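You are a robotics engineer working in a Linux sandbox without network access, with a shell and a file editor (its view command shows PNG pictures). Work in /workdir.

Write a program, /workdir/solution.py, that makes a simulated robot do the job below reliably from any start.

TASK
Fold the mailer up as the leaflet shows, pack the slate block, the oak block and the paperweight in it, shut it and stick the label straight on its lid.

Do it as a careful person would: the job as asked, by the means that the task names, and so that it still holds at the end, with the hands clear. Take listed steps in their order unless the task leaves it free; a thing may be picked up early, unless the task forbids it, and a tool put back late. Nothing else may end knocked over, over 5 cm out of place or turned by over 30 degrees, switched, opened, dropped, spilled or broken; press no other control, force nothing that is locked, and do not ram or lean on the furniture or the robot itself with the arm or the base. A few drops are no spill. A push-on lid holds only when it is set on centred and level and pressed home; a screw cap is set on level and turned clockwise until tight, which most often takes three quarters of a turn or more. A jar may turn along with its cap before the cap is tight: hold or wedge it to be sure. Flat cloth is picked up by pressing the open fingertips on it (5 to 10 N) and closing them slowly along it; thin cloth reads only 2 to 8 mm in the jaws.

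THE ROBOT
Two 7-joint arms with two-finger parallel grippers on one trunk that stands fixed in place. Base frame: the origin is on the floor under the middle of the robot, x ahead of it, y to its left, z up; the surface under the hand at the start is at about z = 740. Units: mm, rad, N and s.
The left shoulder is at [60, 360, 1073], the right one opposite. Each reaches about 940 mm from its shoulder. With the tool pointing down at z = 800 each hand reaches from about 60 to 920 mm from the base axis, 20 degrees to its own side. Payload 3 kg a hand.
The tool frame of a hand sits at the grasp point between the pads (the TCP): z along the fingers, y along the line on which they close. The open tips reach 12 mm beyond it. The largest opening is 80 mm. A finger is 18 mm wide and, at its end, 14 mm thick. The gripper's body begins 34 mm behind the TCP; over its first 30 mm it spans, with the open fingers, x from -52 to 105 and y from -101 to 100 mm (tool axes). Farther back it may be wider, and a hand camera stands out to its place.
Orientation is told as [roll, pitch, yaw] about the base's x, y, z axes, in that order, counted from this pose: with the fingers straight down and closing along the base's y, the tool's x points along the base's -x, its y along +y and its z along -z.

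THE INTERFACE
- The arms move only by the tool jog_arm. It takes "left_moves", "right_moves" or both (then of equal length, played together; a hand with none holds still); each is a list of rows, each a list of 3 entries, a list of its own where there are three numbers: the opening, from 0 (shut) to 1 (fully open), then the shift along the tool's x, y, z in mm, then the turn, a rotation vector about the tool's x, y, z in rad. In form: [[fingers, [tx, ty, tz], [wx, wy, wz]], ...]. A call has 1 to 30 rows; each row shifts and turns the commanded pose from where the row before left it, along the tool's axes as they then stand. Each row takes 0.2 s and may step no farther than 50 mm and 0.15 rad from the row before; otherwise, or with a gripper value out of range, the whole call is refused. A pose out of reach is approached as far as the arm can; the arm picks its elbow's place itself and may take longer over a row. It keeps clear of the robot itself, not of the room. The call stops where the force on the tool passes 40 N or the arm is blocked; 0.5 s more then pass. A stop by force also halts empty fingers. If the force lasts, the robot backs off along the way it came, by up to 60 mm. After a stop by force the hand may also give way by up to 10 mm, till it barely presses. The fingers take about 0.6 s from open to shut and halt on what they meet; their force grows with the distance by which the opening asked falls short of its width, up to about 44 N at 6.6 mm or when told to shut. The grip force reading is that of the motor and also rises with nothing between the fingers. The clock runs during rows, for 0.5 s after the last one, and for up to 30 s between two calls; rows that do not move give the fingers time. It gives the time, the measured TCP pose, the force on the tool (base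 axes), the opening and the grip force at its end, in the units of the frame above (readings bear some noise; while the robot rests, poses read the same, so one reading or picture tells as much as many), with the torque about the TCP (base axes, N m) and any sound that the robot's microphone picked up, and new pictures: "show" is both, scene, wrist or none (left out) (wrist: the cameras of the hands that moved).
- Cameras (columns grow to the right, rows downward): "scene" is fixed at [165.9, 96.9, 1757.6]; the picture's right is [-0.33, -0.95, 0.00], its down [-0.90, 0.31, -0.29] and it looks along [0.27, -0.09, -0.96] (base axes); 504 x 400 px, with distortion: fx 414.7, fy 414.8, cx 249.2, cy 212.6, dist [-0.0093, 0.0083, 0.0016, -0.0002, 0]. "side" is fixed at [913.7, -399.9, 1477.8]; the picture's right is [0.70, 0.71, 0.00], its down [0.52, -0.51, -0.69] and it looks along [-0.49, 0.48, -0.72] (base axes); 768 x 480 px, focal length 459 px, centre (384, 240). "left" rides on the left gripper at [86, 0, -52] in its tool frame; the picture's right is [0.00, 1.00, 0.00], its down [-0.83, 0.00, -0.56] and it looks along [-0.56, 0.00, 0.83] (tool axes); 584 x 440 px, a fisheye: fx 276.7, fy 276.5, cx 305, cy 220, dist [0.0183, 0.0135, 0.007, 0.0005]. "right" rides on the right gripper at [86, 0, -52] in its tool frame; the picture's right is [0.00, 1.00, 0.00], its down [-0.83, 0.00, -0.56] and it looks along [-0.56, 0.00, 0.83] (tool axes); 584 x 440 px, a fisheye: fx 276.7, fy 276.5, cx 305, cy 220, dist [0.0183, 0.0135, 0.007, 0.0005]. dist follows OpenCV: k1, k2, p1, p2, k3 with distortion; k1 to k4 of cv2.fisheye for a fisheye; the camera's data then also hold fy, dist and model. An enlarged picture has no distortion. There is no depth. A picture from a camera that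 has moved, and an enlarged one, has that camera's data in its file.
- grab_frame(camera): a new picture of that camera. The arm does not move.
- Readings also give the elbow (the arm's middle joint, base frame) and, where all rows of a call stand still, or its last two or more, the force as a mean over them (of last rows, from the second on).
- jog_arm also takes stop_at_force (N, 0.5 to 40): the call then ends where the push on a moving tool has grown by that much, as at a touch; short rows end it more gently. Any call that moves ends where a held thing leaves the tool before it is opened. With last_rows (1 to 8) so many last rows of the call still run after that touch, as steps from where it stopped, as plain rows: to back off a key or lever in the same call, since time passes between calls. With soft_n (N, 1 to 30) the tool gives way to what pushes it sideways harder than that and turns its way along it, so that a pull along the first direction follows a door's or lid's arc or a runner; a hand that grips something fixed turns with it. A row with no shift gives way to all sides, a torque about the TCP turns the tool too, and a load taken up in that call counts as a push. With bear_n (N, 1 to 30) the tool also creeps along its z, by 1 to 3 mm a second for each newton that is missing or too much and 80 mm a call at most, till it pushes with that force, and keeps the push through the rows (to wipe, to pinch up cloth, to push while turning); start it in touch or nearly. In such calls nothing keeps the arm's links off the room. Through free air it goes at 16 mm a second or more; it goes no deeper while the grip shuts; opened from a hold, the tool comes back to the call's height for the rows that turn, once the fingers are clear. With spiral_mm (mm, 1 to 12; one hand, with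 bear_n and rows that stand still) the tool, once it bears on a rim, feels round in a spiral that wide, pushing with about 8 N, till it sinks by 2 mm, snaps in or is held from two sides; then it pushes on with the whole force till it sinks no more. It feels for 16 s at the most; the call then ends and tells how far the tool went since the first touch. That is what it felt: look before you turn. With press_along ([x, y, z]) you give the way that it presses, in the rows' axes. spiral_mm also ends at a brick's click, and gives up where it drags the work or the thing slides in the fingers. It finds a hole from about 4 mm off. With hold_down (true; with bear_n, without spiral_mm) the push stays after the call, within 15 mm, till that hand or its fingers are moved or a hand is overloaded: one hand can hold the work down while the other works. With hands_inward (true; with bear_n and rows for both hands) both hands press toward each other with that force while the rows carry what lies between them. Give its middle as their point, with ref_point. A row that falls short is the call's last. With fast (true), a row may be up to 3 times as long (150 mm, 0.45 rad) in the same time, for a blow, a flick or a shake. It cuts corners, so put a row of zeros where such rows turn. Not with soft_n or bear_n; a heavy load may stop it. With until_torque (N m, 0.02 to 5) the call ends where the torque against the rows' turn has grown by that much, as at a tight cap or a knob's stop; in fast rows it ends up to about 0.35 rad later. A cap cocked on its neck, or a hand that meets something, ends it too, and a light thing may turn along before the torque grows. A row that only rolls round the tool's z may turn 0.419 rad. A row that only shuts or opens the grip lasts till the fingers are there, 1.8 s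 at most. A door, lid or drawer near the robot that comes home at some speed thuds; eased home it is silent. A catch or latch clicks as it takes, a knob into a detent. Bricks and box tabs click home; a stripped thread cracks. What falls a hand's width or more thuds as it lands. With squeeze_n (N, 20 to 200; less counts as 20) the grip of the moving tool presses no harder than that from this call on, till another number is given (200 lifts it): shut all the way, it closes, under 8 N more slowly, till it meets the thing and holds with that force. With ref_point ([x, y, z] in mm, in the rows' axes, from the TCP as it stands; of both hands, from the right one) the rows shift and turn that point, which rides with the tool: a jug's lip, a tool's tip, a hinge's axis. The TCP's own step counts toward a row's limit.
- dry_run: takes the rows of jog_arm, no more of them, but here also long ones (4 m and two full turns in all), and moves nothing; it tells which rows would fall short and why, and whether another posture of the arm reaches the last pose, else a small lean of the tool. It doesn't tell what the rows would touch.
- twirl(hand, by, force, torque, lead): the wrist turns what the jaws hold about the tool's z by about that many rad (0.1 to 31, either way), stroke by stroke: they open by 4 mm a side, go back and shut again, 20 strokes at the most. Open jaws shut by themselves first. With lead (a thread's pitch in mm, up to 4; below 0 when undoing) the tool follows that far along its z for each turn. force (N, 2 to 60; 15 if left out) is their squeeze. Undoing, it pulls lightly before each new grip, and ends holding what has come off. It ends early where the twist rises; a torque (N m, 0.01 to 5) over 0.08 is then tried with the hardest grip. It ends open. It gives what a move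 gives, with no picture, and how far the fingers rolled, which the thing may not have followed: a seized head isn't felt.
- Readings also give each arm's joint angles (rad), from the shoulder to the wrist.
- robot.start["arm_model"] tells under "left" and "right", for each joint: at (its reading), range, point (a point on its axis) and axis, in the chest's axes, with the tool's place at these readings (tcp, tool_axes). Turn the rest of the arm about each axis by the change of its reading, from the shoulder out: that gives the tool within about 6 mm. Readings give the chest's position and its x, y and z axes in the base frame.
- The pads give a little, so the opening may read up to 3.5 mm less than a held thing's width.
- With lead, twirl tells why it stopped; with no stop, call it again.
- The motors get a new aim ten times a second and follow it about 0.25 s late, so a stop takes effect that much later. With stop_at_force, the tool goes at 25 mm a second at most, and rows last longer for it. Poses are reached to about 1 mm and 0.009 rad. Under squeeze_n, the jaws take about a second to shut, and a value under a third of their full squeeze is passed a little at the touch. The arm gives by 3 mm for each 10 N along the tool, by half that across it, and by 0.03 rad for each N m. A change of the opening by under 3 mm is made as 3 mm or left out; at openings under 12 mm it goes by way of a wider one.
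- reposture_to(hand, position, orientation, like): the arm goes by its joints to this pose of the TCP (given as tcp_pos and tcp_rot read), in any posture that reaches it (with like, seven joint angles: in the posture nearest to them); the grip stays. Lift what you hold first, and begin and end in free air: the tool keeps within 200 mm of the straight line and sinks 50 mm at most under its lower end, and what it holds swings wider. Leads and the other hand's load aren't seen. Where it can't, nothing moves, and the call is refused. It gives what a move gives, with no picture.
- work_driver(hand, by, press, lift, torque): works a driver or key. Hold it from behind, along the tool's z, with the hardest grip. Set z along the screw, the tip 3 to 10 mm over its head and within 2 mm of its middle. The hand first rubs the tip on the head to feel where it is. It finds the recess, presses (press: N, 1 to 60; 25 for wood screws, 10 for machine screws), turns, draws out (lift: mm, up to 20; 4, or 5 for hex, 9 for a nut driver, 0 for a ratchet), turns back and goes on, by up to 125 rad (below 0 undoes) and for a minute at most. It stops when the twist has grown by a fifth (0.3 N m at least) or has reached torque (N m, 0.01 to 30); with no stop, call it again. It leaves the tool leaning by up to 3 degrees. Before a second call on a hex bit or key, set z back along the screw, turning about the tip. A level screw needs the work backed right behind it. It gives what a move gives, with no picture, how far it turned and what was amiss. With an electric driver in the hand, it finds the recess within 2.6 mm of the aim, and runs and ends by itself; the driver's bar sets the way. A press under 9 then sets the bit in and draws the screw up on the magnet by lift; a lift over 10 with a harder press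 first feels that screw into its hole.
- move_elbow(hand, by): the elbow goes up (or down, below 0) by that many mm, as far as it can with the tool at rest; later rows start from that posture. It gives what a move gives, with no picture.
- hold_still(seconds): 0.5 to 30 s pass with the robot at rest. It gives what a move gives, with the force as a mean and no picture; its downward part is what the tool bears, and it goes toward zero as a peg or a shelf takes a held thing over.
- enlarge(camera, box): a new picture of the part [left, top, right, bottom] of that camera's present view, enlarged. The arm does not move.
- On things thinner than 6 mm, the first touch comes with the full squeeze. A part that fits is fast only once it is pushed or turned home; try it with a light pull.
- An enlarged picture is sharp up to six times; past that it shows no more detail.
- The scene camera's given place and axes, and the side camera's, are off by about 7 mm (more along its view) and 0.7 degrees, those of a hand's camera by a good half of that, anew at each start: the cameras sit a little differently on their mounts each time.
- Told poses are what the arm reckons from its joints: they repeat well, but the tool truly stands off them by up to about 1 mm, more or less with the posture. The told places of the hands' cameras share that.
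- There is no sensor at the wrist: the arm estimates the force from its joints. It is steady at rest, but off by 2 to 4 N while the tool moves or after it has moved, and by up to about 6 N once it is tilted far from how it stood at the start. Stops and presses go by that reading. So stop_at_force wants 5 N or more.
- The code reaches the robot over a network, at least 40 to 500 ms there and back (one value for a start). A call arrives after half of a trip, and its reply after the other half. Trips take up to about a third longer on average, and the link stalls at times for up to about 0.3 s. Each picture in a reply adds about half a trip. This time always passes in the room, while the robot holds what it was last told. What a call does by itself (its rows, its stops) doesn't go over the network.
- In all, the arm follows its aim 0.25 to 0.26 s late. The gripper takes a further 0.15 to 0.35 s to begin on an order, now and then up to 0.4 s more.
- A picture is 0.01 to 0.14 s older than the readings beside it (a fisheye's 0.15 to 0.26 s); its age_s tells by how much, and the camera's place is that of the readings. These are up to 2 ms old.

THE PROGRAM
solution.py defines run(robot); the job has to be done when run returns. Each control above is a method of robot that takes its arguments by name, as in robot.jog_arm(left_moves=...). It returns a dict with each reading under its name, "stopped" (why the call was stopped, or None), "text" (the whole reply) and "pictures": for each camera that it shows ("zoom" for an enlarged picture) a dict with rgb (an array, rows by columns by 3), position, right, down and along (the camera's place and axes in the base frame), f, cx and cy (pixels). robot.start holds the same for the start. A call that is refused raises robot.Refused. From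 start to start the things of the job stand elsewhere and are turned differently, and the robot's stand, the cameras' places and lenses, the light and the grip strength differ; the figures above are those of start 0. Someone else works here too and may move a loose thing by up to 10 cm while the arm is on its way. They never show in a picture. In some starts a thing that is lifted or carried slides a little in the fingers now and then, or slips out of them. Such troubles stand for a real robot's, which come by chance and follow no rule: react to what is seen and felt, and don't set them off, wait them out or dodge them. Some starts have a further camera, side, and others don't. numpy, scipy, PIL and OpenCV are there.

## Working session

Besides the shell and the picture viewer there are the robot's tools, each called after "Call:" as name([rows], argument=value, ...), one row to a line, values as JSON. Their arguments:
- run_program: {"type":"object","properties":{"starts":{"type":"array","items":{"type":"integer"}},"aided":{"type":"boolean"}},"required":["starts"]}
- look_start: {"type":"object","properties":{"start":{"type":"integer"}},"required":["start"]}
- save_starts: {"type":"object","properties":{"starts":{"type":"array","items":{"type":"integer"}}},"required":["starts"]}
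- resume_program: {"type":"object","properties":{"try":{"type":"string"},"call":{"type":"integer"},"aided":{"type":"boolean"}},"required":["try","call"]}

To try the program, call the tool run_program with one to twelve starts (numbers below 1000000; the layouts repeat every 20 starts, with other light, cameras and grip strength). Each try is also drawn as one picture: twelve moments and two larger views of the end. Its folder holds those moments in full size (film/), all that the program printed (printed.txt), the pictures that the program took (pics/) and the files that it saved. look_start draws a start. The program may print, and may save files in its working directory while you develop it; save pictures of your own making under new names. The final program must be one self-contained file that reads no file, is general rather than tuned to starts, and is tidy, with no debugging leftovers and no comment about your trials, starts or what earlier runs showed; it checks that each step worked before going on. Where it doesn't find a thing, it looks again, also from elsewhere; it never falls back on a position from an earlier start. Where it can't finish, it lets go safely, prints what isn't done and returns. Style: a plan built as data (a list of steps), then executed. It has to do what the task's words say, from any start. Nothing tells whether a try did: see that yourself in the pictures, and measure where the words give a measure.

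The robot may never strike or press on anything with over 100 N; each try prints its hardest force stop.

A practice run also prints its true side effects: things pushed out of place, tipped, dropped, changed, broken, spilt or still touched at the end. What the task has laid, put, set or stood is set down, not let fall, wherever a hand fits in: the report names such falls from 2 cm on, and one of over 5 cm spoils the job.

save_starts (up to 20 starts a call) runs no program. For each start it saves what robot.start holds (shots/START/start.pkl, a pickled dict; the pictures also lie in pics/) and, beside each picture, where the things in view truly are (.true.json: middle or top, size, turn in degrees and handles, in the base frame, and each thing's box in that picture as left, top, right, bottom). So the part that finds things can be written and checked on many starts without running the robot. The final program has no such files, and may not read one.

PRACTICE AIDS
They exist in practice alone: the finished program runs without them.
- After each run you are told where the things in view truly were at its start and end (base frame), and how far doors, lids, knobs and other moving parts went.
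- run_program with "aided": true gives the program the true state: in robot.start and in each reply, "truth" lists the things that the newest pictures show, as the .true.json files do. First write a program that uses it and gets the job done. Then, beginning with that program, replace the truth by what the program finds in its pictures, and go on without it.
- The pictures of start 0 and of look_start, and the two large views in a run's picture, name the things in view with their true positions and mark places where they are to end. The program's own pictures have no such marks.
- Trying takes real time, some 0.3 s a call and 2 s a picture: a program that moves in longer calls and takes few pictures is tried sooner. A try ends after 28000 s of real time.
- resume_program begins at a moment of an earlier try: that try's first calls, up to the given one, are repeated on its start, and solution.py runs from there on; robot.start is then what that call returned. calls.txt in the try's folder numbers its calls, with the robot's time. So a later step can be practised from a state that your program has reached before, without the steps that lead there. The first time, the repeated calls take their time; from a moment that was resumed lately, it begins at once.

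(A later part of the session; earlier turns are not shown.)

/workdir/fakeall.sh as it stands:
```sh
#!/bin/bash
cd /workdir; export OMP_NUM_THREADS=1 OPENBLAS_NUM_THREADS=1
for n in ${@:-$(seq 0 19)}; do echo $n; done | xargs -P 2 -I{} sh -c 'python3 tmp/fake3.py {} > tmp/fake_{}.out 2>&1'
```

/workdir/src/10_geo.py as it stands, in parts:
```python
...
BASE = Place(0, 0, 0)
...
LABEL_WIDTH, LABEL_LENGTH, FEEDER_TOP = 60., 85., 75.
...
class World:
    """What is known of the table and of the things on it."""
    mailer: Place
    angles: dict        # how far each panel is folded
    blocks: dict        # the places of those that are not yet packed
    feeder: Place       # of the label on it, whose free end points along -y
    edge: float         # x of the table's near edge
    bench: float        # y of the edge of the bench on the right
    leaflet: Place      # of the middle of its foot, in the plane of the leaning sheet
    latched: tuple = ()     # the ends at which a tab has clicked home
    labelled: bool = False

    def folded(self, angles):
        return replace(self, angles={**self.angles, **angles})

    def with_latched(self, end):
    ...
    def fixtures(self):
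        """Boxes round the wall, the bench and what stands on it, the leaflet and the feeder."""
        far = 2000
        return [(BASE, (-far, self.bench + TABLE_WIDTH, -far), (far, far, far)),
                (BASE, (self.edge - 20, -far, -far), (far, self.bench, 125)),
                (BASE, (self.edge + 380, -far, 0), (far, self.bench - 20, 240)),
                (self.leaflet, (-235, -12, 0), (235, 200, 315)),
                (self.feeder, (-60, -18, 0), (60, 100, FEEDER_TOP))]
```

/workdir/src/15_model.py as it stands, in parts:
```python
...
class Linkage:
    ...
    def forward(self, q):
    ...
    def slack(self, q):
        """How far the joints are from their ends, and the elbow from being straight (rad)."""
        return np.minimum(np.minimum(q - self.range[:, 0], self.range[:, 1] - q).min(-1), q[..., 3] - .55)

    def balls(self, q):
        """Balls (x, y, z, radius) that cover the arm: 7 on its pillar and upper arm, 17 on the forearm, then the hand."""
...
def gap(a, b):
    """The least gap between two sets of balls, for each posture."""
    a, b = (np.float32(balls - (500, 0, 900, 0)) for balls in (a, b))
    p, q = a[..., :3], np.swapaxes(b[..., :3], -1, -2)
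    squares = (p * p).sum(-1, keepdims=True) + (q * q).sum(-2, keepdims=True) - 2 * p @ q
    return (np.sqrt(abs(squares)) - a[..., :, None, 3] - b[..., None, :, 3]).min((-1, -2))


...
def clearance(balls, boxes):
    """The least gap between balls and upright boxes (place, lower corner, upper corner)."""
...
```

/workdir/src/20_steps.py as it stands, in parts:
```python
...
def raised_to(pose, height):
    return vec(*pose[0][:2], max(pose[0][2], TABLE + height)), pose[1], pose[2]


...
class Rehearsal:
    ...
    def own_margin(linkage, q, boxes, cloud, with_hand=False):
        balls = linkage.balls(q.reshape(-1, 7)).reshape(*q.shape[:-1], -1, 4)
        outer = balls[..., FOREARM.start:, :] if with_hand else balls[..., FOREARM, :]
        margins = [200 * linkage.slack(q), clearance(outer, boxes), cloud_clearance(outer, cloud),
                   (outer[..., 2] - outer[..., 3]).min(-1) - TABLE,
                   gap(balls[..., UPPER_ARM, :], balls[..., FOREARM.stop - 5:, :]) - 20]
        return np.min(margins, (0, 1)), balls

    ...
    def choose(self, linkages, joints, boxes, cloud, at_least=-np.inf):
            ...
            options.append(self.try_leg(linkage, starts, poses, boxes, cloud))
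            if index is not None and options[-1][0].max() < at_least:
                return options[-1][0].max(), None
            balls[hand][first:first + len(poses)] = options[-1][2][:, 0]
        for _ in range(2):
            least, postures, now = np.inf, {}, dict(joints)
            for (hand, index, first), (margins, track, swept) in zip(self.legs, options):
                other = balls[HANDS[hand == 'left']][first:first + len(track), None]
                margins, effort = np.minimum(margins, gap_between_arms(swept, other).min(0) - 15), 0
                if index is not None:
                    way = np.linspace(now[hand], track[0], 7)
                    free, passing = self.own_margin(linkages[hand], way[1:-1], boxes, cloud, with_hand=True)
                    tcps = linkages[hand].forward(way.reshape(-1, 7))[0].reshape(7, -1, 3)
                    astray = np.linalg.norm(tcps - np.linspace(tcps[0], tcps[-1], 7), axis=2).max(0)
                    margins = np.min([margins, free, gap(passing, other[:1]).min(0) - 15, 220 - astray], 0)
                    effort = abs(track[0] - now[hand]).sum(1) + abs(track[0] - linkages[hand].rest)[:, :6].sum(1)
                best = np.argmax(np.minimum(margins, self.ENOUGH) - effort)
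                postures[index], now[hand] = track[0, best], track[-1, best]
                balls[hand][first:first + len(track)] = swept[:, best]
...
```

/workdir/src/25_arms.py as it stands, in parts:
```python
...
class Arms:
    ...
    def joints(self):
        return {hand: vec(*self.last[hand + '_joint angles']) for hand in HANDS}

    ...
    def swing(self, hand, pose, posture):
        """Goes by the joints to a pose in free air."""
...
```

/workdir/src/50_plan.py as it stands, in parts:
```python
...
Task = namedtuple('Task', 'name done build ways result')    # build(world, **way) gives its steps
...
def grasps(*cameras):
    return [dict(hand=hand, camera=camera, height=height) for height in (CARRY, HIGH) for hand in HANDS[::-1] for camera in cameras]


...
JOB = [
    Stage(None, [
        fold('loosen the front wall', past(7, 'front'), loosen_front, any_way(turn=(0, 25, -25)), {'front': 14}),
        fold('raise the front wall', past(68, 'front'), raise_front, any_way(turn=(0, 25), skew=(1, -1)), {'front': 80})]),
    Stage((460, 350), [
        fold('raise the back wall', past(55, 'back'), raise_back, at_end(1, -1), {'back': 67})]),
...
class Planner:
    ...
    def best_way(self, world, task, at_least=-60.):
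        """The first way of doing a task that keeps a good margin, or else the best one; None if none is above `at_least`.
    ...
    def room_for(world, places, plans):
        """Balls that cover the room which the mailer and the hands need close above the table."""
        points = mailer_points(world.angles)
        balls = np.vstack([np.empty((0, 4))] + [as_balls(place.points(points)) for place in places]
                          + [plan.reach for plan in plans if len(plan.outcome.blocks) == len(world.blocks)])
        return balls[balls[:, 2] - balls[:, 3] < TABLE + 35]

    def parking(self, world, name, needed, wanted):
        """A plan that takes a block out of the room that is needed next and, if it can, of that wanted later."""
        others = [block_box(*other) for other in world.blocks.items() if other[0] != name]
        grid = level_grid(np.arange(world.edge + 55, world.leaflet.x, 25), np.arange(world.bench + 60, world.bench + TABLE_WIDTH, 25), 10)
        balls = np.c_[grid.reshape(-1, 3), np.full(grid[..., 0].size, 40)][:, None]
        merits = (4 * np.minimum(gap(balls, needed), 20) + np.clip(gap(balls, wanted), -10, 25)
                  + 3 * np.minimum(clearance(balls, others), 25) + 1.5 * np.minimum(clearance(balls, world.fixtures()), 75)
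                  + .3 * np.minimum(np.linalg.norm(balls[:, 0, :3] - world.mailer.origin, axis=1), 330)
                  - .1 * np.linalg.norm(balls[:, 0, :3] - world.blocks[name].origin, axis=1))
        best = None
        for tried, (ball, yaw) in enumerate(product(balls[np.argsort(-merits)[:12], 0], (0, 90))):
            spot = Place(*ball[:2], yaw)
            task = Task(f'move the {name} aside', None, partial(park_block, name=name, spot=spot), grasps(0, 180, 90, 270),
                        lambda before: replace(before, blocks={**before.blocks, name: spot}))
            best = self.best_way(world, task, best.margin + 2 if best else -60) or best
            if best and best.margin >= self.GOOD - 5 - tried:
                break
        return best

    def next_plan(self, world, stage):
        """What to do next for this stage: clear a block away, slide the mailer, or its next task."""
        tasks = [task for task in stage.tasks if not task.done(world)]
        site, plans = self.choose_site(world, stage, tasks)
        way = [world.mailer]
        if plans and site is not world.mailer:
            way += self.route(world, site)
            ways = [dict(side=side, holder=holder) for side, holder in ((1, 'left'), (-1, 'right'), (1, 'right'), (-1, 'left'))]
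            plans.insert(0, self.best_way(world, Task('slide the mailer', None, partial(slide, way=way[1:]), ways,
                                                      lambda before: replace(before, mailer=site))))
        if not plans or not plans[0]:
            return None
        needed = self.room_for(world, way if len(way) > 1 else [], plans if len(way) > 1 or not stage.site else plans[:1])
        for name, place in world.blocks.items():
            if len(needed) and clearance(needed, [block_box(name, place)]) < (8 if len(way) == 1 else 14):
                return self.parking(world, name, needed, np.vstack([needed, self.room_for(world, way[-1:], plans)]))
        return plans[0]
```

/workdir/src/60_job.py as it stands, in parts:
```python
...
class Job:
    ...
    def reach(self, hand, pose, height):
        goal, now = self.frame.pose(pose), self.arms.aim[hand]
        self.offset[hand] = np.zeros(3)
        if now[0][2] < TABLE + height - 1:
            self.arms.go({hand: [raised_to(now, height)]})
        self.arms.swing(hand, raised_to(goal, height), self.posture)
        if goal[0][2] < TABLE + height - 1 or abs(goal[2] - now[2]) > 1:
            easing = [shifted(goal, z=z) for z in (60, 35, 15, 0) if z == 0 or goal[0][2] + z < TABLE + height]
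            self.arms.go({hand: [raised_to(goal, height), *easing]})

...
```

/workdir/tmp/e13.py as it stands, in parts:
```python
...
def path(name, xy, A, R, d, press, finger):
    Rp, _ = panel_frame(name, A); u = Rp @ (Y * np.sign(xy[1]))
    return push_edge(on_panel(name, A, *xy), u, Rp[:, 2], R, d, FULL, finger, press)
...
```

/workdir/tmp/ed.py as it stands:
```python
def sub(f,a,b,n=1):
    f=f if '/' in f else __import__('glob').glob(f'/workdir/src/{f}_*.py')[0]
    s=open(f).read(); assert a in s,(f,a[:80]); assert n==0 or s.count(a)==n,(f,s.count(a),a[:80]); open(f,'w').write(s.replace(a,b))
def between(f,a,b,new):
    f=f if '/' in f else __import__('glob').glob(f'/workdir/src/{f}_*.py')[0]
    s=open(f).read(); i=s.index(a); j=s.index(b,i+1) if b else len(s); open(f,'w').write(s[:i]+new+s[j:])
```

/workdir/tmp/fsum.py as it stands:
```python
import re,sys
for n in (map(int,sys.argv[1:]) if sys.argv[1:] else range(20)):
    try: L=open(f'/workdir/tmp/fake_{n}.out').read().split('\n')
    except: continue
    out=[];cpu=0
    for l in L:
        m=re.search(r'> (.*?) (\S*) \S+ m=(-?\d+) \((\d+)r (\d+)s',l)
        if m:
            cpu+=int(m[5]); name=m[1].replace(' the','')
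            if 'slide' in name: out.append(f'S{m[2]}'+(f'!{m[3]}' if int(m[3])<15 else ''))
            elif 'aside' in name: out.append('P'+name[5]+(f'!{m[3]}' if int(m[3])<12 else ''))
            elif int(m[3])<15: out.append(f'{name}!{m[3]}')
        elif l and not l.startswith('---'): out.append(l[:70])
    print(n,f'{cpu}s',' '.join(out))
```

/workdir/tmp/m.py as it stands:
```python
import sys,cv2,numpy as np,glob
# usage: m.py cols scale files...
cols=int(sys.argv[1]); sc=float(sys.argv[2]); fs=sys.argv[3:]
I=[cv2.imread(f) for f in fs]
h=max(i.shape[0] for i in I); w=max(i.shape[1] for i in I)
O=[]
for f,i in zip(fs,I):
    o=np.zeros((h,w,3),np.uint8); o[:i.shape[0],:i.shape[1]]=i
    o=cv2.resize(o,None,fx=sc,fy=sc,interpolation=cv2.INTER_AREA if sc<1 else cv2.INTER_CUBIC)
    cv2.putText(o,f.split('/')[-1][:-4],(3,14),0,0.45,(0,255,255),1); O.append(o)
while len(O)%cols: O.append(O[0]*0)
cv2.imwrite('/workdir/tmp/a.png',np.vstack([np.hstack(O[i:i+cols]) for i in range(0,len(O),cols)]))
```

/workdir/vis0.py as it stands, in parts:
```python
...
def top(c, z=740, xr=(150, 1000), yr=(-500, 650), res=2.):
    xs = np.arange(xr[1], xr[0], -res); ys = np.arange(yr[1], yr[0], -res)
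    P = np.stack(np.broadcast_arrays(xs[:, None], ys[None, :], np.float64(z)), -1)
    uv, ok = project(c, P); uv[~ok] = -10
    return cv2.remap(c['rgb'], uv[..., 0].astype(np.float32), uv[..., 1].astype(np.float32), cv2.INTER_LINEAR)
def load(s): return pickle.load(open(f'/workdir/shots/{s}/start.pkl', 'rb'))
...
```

View /workdir/tmp/a.png

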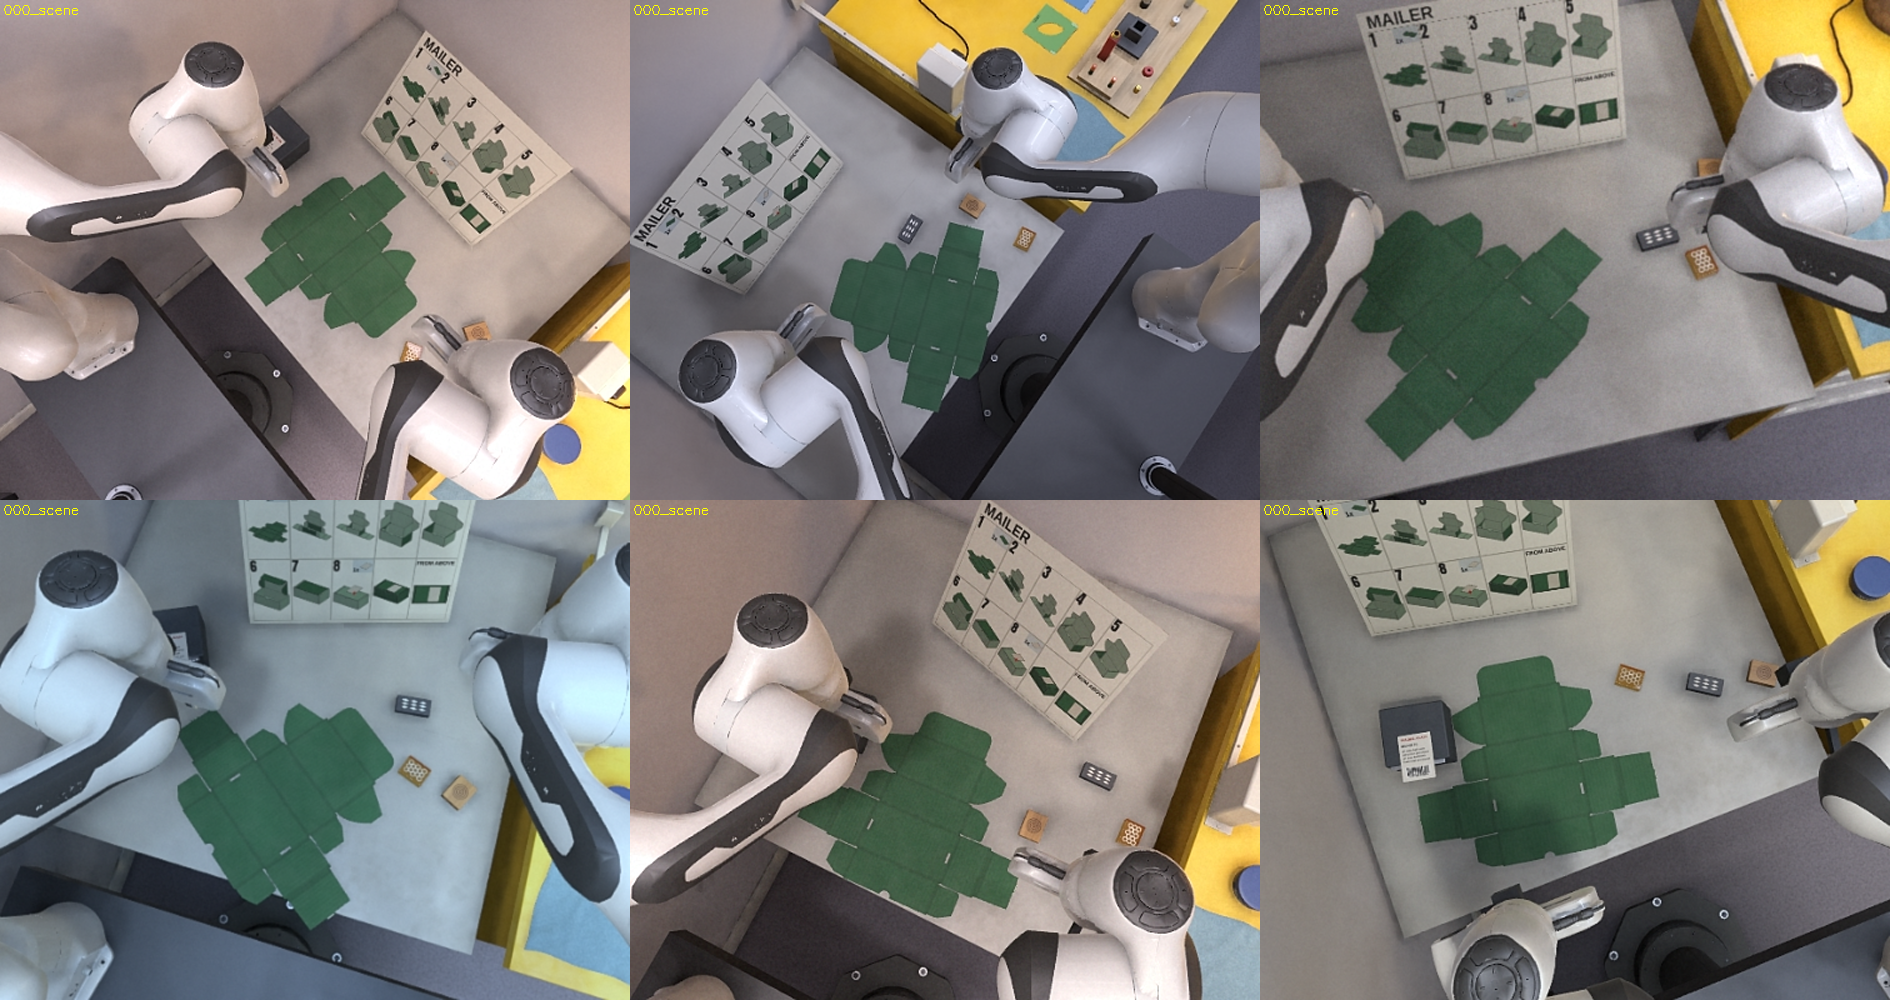

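```bash
cd /workdir; cat tmp/v1.py | head -30; cat > tmp/x1.py <<'E'
import sys; sys.path.insert(0,'/workdir')
import vis0, numpy as np, cv2
rows=[]
for s in (2,18,1):
    S=vis0.load(s); t=[]
    for z in (740,800,840,865):
        for c in ('scene','right'):
            im=vis0.top(S['pictures'][c],z,(250,1050),(-560,-200),2.).copy()
            for y in (-300,-350,-400,-450): cv2.line(im,(int((-200-y)/2),0),(int((-200-y)/2),12),(255,0,0),1)
            cv2.putText(im,f'{s} {c} {z}',(3,390),0,.45,(255,0,0),1); t.append(im)
    rows.append(np.hstack(t))
cv2.imwrite('tmp/a.png',np.vstack(rows)[...,::-1])
E
python3 tmp/x1.py
```

```text
import sys,glob; sys.path.insert(0,'/workdir'); import vis0
exec(''.join(open(f'/workdir/src/{f}').read() for f in ('10_geo.py','15_model.py','30_vision.py'))); exec(open('/workdir/tmp/layouts.py').read())
np.set_printoptions(precision=1, suppress=True, linewidth=200)
def start_views(s):
    d=vis0.load(s); robot={h:Linkage(d,h).balls(vec(*d[h+'_joint angles'])[None])[0] for h in HANDS}
    return {c:View(c,p,robot) for c,p in d['pictures'].items()}
if __name__=='__main__':
  for s in range(20):
    V=start_views(s); out=[]
    for vs in [list(V.values())]+[[v] for v in V.values()]:
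        e=table_edge(vs,np.arange(130,620,4.),np.arange(-250,500,10.),0)
        b=table_edge(vs,np.arange(e+30,e+600,10.),np.arange(-520,-120,4.),1) ; out.append(f'{e:.0f},{b:.0f}')
    print(s,EDGE[s],list(V),out)
```

View /workdir/tmp/a.png

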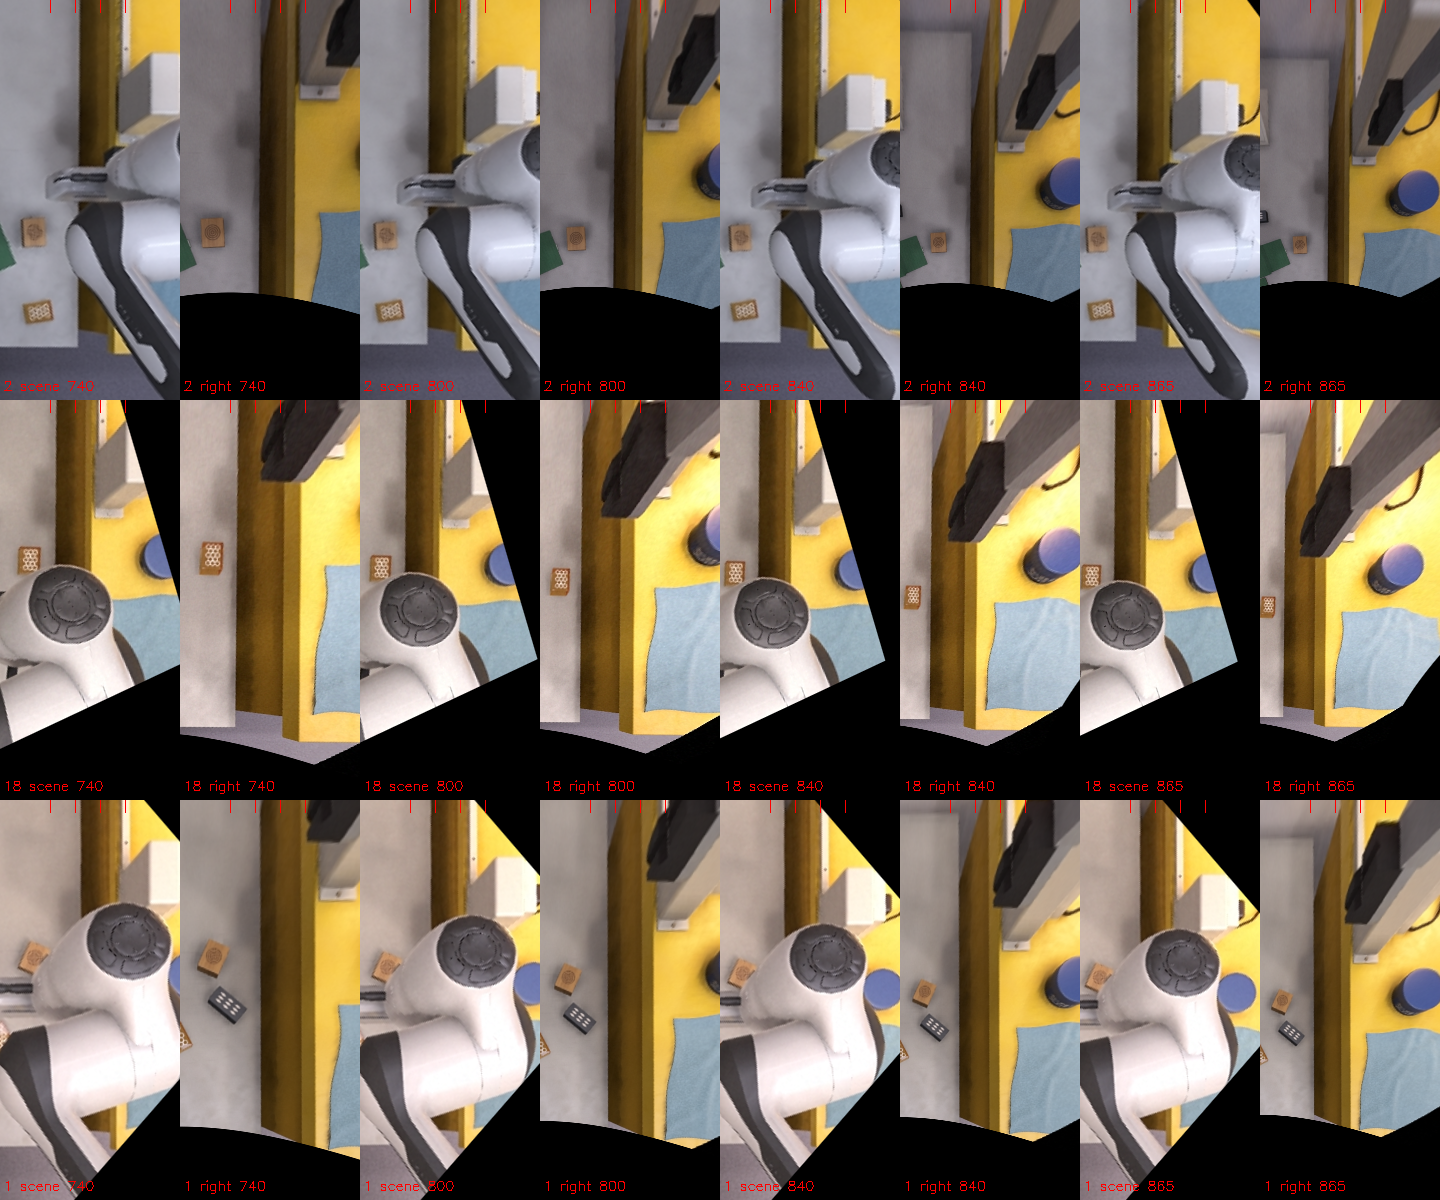

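```bash
cd /workdir; cp -r src old/src_v4; cat > tmp/x1.py <<'E'
exec(open('tmp/ed.py').read())
sub('10','''        """Boxes round the wall, the bench and what stands on it, the leaflet and the feeder."""''','''        """Boxes round the wall, the bench and what stands on it, the leaflet, the feeder and the robot's trunk."""''')
sub('10','(far, self.bench, 125)','(far, self.bench - 22, 125)')
sub('10','(far, self.bench - 20, 240)','(far, self.bench - 30, 240)')
sub('10','''(60, 100, FEEDER_TOP))]''','''(60, 100, FEEDER_TOP)),
                (BASE, (-far, -130, -far), (70, 130, far))]''')
sub('10',"bench: float        # y of the edge of the bench on the right","bench: float        # y of the table's right edge, beside the bench")
sub('15','''        """How far the joints are from their ends, and the elbow from being straight (rad)."""
        return np.minimum(np.minimum(q - self.range[:, 0], self.range[:, 1] - q).min(-1), q[..., 3] - .55)
''','''        """How far the joints are from their ends, and the elbow from being straight or, with the forearm rolled, shut (rad)."""
        elbow = np.minimum(q[..., 3] - .55, self.range[3, 1] - q[..., 3] - .17 * np.sin(q[..., 4]) ** 2)
        return np.minimum(np.minimum(q - self.range[:, 0], self.range[:, 1] - q).min(-1), elbow)

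    def wander(self, way):
        """How far the tool strays from the straight line on a way through postures, and how far it sinks below its ends."""
        tcps = self.forward(way.reshape(-1, 7))[0].reshape(*way.shape[:-1], 3)
        astray = np.linalg.norm(tcps - np.linspace(tcps[0], tcps[-1], len(tcps)), axis=-1).max(0)
        return astray, np.minimum(tcps[0], tcps[-1])[..., 2] - tcps[..., 2].min(0)

    def stations(self, start, end):
        """Postures on the straight way between two, so close together that the controller takes no other way."""
        for count in range(1, 7):
            stops = np.linspace(start, end, count + 1)
            astray, sink = self.wander(np.linspace(stops[:-1], stops[1:], 9))
            if astray.max() < 130 and sink.max() < 25:
                break
        return stops[1:-1]
''')
between('20','                    way = np.linspace(now[hand], track[0], 7)','                    effort =','''                    way = np.linspace(now[hand], track[0], 10)
                    free, passing = self.own_margin(linkages[hand], way[1:-1], boxes, cloud, with_hand=True)
                    astray, sink = linkages[hand].wander(way)
                    margins = np.min([margins, free, gap(passing, other[:1]).min(0) - 15, (300 - astray) / 2, 75 - sink], 0)
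''')
sub('60','''        self.arms.swing(hand, raised_to(goal, height), self.posture)
''','''        for posture in self.linkages[hand].stations(self.arms.joints()[hand], self.posture):
            tcp, tool = self.linkages[hand].forward(posture[None])[:2]
            self.arms.swing(hand, (tcp[0], tool[0]), posture)
        self.arms.swing(hand, raised_to(goal, height), self.posture)
''')
between('50','        merits = (4 * np.minimum','        best = None\n        for tried, (ball','''        from_shoulder = np.hypot(balls[:, 0, 0] - 60, abs(balls[:, 0, 1]) - 360)
        merits = (4 * np.minimum(gap(balls, needed), 20) + np.clip(gap(balls, wanted), -10, 25)
                  + 3 * np.minimum(clearance(balls, others), 25) + 1.5 * np.minimum(clearance(balls, world.fixtures()), 85)
                  + .3 * np.minimum(np.linalg.norm(balls[:, 0, :3] - world.mailer.origin, axis=1), 330)
                  - .1 * np.linalg.norm(balls[:, 0, :3] - world.blocks[name].origin, axis=1)
                  - .6 * np.maximum(0, abs(from_shoulder - 540) - 200))
''')
between('50','''        if not plans or not plans[0]:
            return None''','''        needed = self.room_for''','''        if not plans or not plans[0]:
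            return None
''')
E
python3 tmp/x1.py; cat tmp/ed.py; grep -n "def choose_site" -A22 src/50_plan.py | head -5; tail -20 src/50_plan.py
```

```text
def sub(f,a,b,n=1):
    f=f if '/' in f else __import__('glob').glob(f'/workdir/src/{f}_*.py')[0]
    s=open(f).read(); assert a in s,(f,a[:80]); assert n==0 or s.count(a)==n,(f,s.count(a),a[:80]); open(f,'w').write(s.replace(a,b))
def between(f,a,b,new):
    f=f if '/' in f else __import__('glob').glob(f'/workdir/src/{f}_*.py')[0]
    s=open(f).read(); i=s.index(a); j=s.index(b,i+1) if b else len(s); open(f,'w').write(s[:i]+new+s[j:])
169:    def choose_site(self, world, stage, tasks):
170-        """Where the mailer is to stand for these tasks, and their plans there."""
171-        movable = stage.site and world.angles['lid'] < 15
172-        site, plans = world.mailer, self.all_in_turn(world, tasks if movable else tasks[:1], 300)
173-        least = shortfall(plans) + max(0, -self.free_room(world, [site])) if plans else 300

    def next_plan(self, world, stage):
        """What to do next for this stage: clear a block away, slide the mailer, or its next task."""
        tasks = [task for task in stage.tasks if not task.done(world)]
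        site, plans = self.choose_site(world, stage, tasks)
        way = [world.mailer]
        if plans and site is not world.mailer:
            way += self.route(world, site)
            ways = [dict(side=side, holder=holder) for side, holder in ((1, 'left'), (-1, 'right'), (1, 'right'), (-1, 'left'))]
            plans.insert(0, self.best_way(world, Task('slide the mailer', None, partial(slide, way=way[1:]), ways,
                                                      lambda before: replace(before, mailer=site))))
        if not plans or not plans[0]:
            return None
        needed = self.room_for(world, way if len(way) > 1 else [], plans if len(way) > 1 or not stage.site else plans[:1])
        for name, place in world.blocks.items():
            if len(needed) and clearance(needed, [block_box(name, place)]) < (8 if len(way) == 1 else 14):
                return self.parking(world, name, needed, np.vstack([needed, self.room_for(world, way[-1:], plans)]))
        return plans[0]
```

```bash
cd /workdir; cat > tmp/x1.py <<'E'
exec(open('tmp/ed.py').read())
sub('50','''    def next_plan(self, world, stage):
        """What to do next for this stage: clear a block away, slide the mailer, or its next task."""
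        tasks = [task for task in stage.tasks if not task.done(world)]
''','''    def regrasping(self, world):
        """A plan that sets a block down anew if, where it lies, it is hard to take the way it is packed."""
        room = self.room_for(world, [world.mailer], [])
        for name in world.blocks:
            taking = self.best_way(world, Task(f'take the {name}', None, partial(take_block, name=name), grasps(0, 180), replace))
            margin = taking.margin if taking else -60
            plan = margin < 5 and self.parking(world, name, room, room)
            if plan and plan.margin > margin + 8:
                return plan
        return None

    def next_plan(self, world, stage):
        """What to do next for this stage: clear a block away, slide the mailer, or its next task."""
        tasks = [task for task in stage.tasks if not task.done(world)]
        regrasping = stage is JOB[-1] and self.regrasping(world)
        if regrasping:
            return regrasping
''')
E
python3 tmp/x1.py; (./fakeall.sh > /dev/null 2>&1 &) ; python3 - <<'E'
import pickle,glob
for r in ('080_start36','080_start29'):
    L=pickle.load(open(f'/workdir/runs/{r}/looks.pkl','rb'))
    print(r,len(L))
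    for i,l in enumerate(L):
        m=l['things']['mailer']
        print(i,l['tag'],{c:p['call'] for c,p in l['pics'].items()},[round(x) for x in m['centre']],m['yaw'],l.get('ok'),l.get('name',''))
print(L[3]['pics']['left'].keys(), L[3]['things'].keys(), L[3]['things']['label'], L[3]['things']['mailer'])
E
ls runs/080_start36 runs/080_start36/pics | head -30
```

```text
080_start36 43
0 start {'scene': 1, 'right': 2, 'left': 3, 'side': 4} [525, 28, 741] -2.0 None 
1 roll {'left': 8, 'right': 9} [525, 28, 741] -2.0 None 
2 roll {'left': 12, 'right': 13} [525, 28, 741] -2.0 None 
3 survey {'scene': 16, 'right': 17, 'left': 18, 'side': 19} [525, 28, 741] -2.0 None 
4 glance {'right': 22} [525, 28, 741] -2.0 None slate block
5 look {'scene': 38, 'right': 39, 'left': 40, 'side': 41} [525, 28, 741] -2.0 False 
6 glance {'right': 44} [525, 28, 741] -2.0 None slate block
7 look {'scene': 57, 'right': 58, 'left': 59, 'side': 60} [525, 28, 741] -2.0 True 
8 look {'scene': 82, 'right': 83, 'left': 84, 'side': 85} [524, 28, 742] -2.0 True 
9 look {'scene': 105, 'right': 106, 'left': 107, 'side': 108} [525, 29, 742] -1.0 True 
10 glance {'right': 111} [525, 29, 742] -1.0 None oak block
11 look {'scene': 124, 'right': 125, 'left': 126, 'side': 127} [525, 29, 742] -1.0 True 
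12 look {'scene': 129, 'right': 130, 'left': 131, 'side': 132} [525, 29, 742] -1.0 False 
13 look {'scene': 134, 'right': 135, 'left': 136, 'side': 137} [525, 29, 742] -1.0 False 
14 glance {'left': 140} [525, 29, 742] -1.0 None paperweight
15 look {'scene': 154, 'right': 155, 'left': 156, 'side': 157} [525, 29, 742] -1.0 True 
16 look {'scene': 169, 'right': 170, 'left': 171, 'side': 172} [460, -5, 742] -90.0 True 
17 look {'scene': 211, 'right': 212, 'left': 213, 'side': 214} [454, -3, 742] -91.0 True 
18 glance {'right': 217} [454, -3, 742] -91.0 None slate block
19 look {'scene': 231, 'right': 232, 'left': 233, 'side': 234} [454, -3, 742] -91.0 True 
20 glance {'left': 237} [454, -3, 742] -91.0 None paperweight
21 look {'scene': 251, 'right': 252, 'left': 253, 'side': 254} [454, -3, 742] -91.0 True 
22 look {'scene': 266, 'right': 267, 'left': 268, 'side': 269} [445, 70, 742] -90.0 True 
23 look {'scene': 301, 'right': 302, 'left': 303, 'side': 304} [446, 70, 741] -90.0 True 
24 look {'scene': 323, 'right': 324, 'left': 325, 'side': 326} [446, 70, 741] -90.0 True 
25 look {'scene': 358, 'right': 359, 'left': 360, 'side': 361} [443, 70, 741] -90.0 True 
26 look {'scene': 393, 'right': 394, 'left': 395, 'side': 396} [443, 70, 741] -90.0 True 
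27 look {'scene': 415, 'right': 416, 'left': 417, 'side': 418} [443, 69, 741] -90.0 True 
28 look {'scene': 440, 'right': 441, 'left': 442, 'side': 443} [443, 69, 741] -90.0 True 
29 look {'scene': 455, 'right': 456, 'left': 457, 'side': 458} [550, 30, 741] -90.0 True 
30 glance {'right': 461} [550, 30, 741] -90.0 None slate block
31 look {'scene': 476, 'right': 477, 'left': 478, 'side': 479} [550, 31, 741] -90.0 True 
32 glance {'right': 482} [550, 31, 741] -90.0 None oak block
33 look {'scene': 497, 'right': 498, 'left': 499, 'side': 500} [550, 31, 741] -90.0 True 
34 glance {'left': 503} [550, 31, 741] -90.0 None paperweight
35 look {'scene': 518, 'right': 519, 'left': 520, 'side': 521} [550, 30, 741] -90.0 True 
36 look {'scene': 543, 'right': 544, 'left': 545, 'side': 546} [550, 30, 741] -90.0 True 
37 look {'scene': 560, 'right': 561, 'left': 562, 'side': 563} [553, 31, 741] -90.0 True 
38 look {'scene': 582, 'right': 583, 'left': 584, 'side': 585} [549, 31, 741] -90.0 True 
39 look {'scene': 604, 'right': 605, 'left': 606, 'side': 607} [553, 30, 741] -90.0 True 
40 look {'scene': 619, 'right': 620, 'left': 621, 'side': 622} [549, 30, 741] -90.0 True 
41 look {'scene': 657, 'right': 658, 'left': 659, 'side': 660} [540, 32, 741] -88.0 True 
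42 look {'scene': 714, 'right': 715, 'left': 716, 'side': 717} [540, 32, 741] -88.0 True 
080_start29 22
0 start {'scene': 1, 'right': 2, 'left': 3, 'side': 4} [356, 194, 741] -97.0 None 
1 roll {'left': 8, 'right': 9} [356, 194, 741] -97.0 None 
2 roll {'left': 12, 'right': 13} [356, 194, 741] -97.0 None 
3 survey {'scene': 16, 'right': 17, 'left': 18, 'side': 19} [356, 194, 741] -97.0 None 
4 look {'scene': 41, 'right': 42, 'left': 43, 'side': 44} [356, 194, 742] -97.0 True 
5 look {'scene': 65, 'right': 66, 'left': 67, 'side': 68} [356, 194, 742] -97.0 True 
6 glance {'right': 71} [356, 194, 742] -97.0 None slate block
7 look {'scene': 84, 'right': 85, 'left': 86, 'side': 87} [356, 194, 742] -97.0 True 
8 glance {'left': 90} [356, 194, 742] -97.0 None oak block
9 look {'scene': 105, 'right': 106, 'left': 107, 'side': 108} [356, 194, 742] -97.0 True 
10 look {'scene': 120, 'right': 121, 'left': 122, 'side': 123} [369, 64, 742] -78.0 True 
11 look {'scene': 161, 'right': 162, 'left': 163, 'side': 164} [366, 62, 742] -77.0 True 
12 look {'scene': 176, 'right': 177, 'left': 178, 'side': 179} [535, 141, 741] -102.0 True 
13 look {'scene': 211, 'right': 212, 'left': 213, 'side': 214} [535, 141, 741] -102.0 True 
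14 look {'scene': 233, 'right': 234, 'left': 235, 'side': 236} [536, 141, 741] -102.0 True 
15 look {'scene': 248, 'right': 249, 'left': 250, 'side': 251} [505, 170, 741] -102.0 True 
16 look {'scene': 284, 'right': 285, 'left': 286, 'side': 287} [501, 171, 741] -102.0 False 
17 look {'scene': 299, 'right': 300, 'left': 301, 'side': 302} [445, 169, 741] -78.0 True 
18 look {'scene': 312, 'right': 313, 'left': 314, 'side': 315} [449, 161, 790] -73.0 False 
19 look {'scene': 325, 'right': 326, 'left': 327, 'side': 328} [449, 161, 790] -73.0 False 
20 look {'scene': 338, 'right': 339, 'left': 340, 'side': 341} [449, 161, 790] -73.0 False 
21 look {'scene': 351, 'right': 352, 'left': 353, 'side': 354} [449, 161, 790] -73.0 False 
dict_keys(['position', 'right', 'down', 'along', 'f', 'cx', 'cy', 'fy', 'dist', 'model', 'age_s', 'call']) dict_keys(['mailer', 'slate block', 'mailer inside', 'oak block', 'paperweight', 'label', 'label feeder', 'mailer left back ear', 'mailer left lid wing', 'mailer left inner wall', 'mailer left wall top', 'mailer left outer wall', 'mailer back wall', 'mailer lid', 'mailer right lid wing', 'mailer left front ear', 'mailer right back ear', 'mailer right inner wall', 'mailer right wall top', 'silver polish tin lid', 'silver polish tin', 'polishing cloth', 'lamp plug', 'battery']) {'name': 'label', 'centre': [448.0, 459.0, 815.0], 'size': [60.0, 85.0, 0.0], 'yaw': -52.0, 'tilt': 0, 'foot_top_z': [814.0, 816.0]} {'name': 'mailer', 'centre': [356.0, 194.0, 741.0], 'size': [186.0, 103.0, 3.0], 'yaw': -97.0, 'tilt': 0, 'foot_top_z': [740.0, 743.0]}
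runs/080_start36:
calls.txt
film
film.png
log.txt
looks.pkl
pics
printed.txt
solution.py

runs/080_start36/pics:
000_left.json
000_left.png
000_right.json
000_right.png
000_scene.json
000_scene.png
000_side.json
000_side.png
001_scene.json
001_scene.png
002_right.json
002_right.png
003_left.json
003_left.png
004_side.json
004_side.png
009_left.json
009_left.png
010_right.json
```

```bash
cd /workdir; cat > tmp/rec.py <<'E'
"""recorded looks of a run"""
import pickle, glob, json, cv2, numpy as np
def looks(run):
    L = pickle.load(open(f'/workdir/runs/{run}/looks.pkl', 'rb'))
    files = {c: [f for f in sorted(glob.glob(f'/workdir/runs/{run}/pics/*_{c}.png'), key=lambda f: int(f.split('/')[-1].split('_')[0])) if '/000_' not in f] for c in ('scene', 'left', 'right', 'side')}
    for l in L:
        for c, p in l['pics'].items():
            p['file'] = files[c].pop(0) if files[c] else None
    return L
def picture(p):
    q = dict(p); q['rgb'] = cv2.imread(p['file'])[..., ::-1].copy(); return q
E
python3 - <<'E'
import sys; sys.path.insert(0,'tmp'); import rec, os, json
L=rec.looks('080_start36')
print([abs(json.load(open(l['pics']['left']['file'][:-4]+'.json'))['position'][0]-l['pics']['left']['position'][0])<.2 for l in L if 'left' in l['pics']])
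os.system('python3 tmp/m.py 4 .68 '+' '.join(L[i]['pics'][c]['file'] for i in (3,8,17,24) for c in ('scene','left','right','side')))
E
```

```text
[np.True_, np.True_, np.True_, np.True_, np.True_, np.True_, np.True_, np.True_, np.True_, np.True_, np.True_, np.True_, np.True_, np.True_, np.True_, np.True_, np.True_, np.True_, np.True_, np.True_, np.True_, np.True_, np.True_, np.True_, np.True_, np.True_, np.True_, np.True_, np.True_, np.True_, np.True_, np.True_, np.True_, np.True_, np.True_, np.True_, np.True_]
```

View /workdir/tmp/a.png

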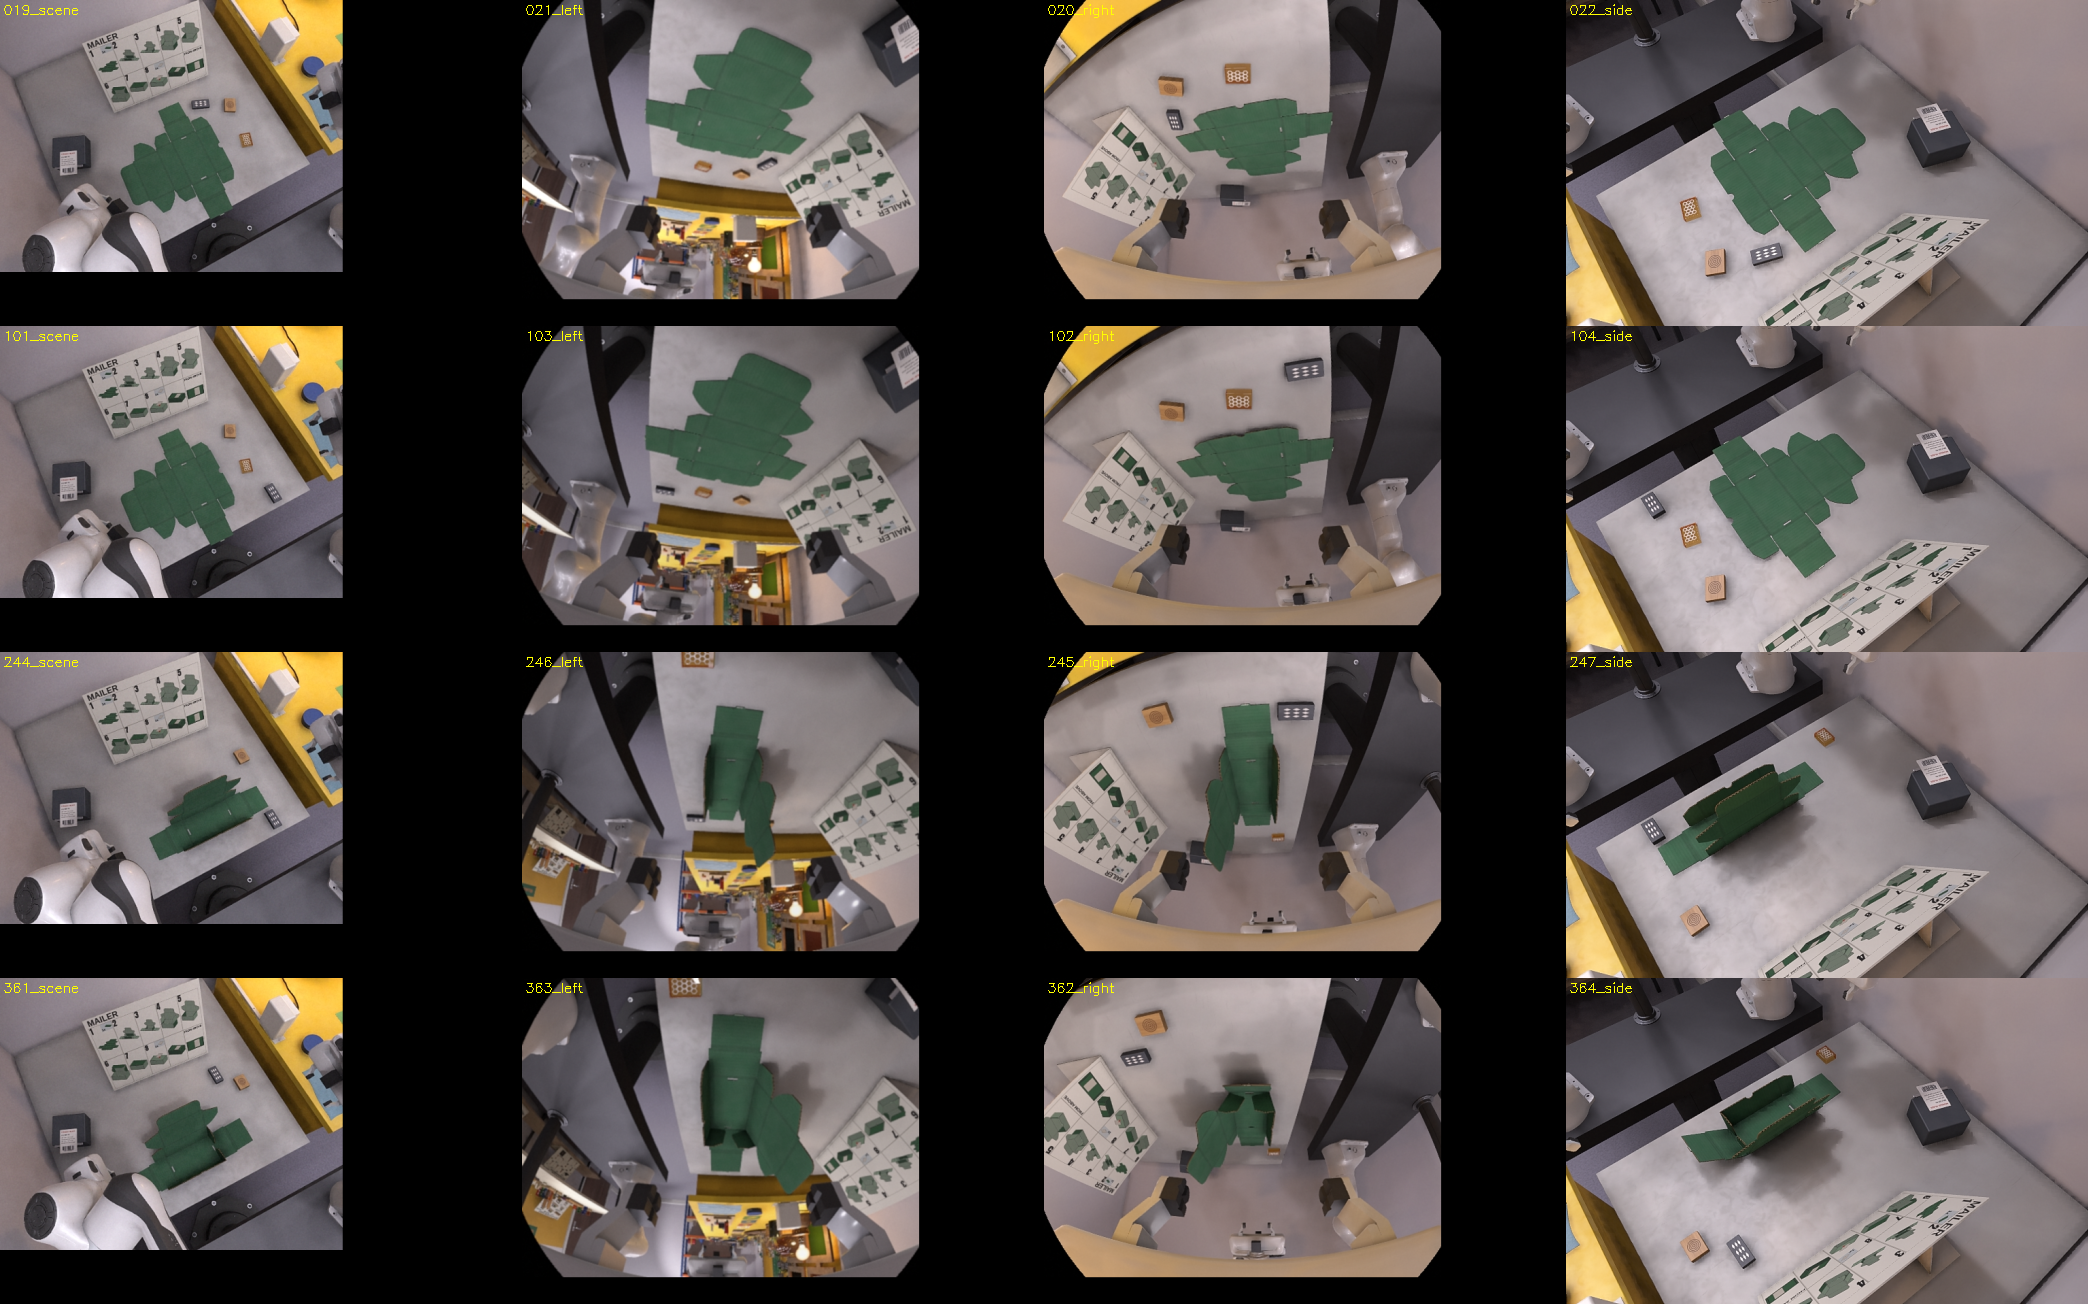

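```bash
cd /workdir; sleep 240; python3 tmp/fsum.py 0 1 2 3 4 5 6 7
```

```text
0 234s loosen front wall!11 raise front wall!7 Ps Pp S(460,-5,-90) S(535,40,-90) raise right side!2 S(490,30,-90) S(520,-30,-90) pack paperweight!11 stick label on!14
1 128s Po Pp S(460,-5,-90) Pp S(565,70,-90) raise right side!3 pack slate block!6 stick label on!14
2 0s 
3 0s 
4 70s Ps Pp S(460,-5,-90) Pp S(445,70,-90) S(490,0,-90) S(520,60,-78) pack paperweight!12 stick label on!14
5 69s Ps Po Pp S(460,45,-90) S(475,120,-78) Pp S(550,110,-90) stick label on!14
6 58s Ps S(460,-5,-90) S(445,70,-90) S(550,30,-90) pack oak block!-6 stick label on!14
7 39s Ps Pp!-30 S(525,-5,-90) S(555,70,-90) S(555,100,-90) S(525,30,-90) Stopped: found no way to pack the slate block. Not done: pack the slat
```

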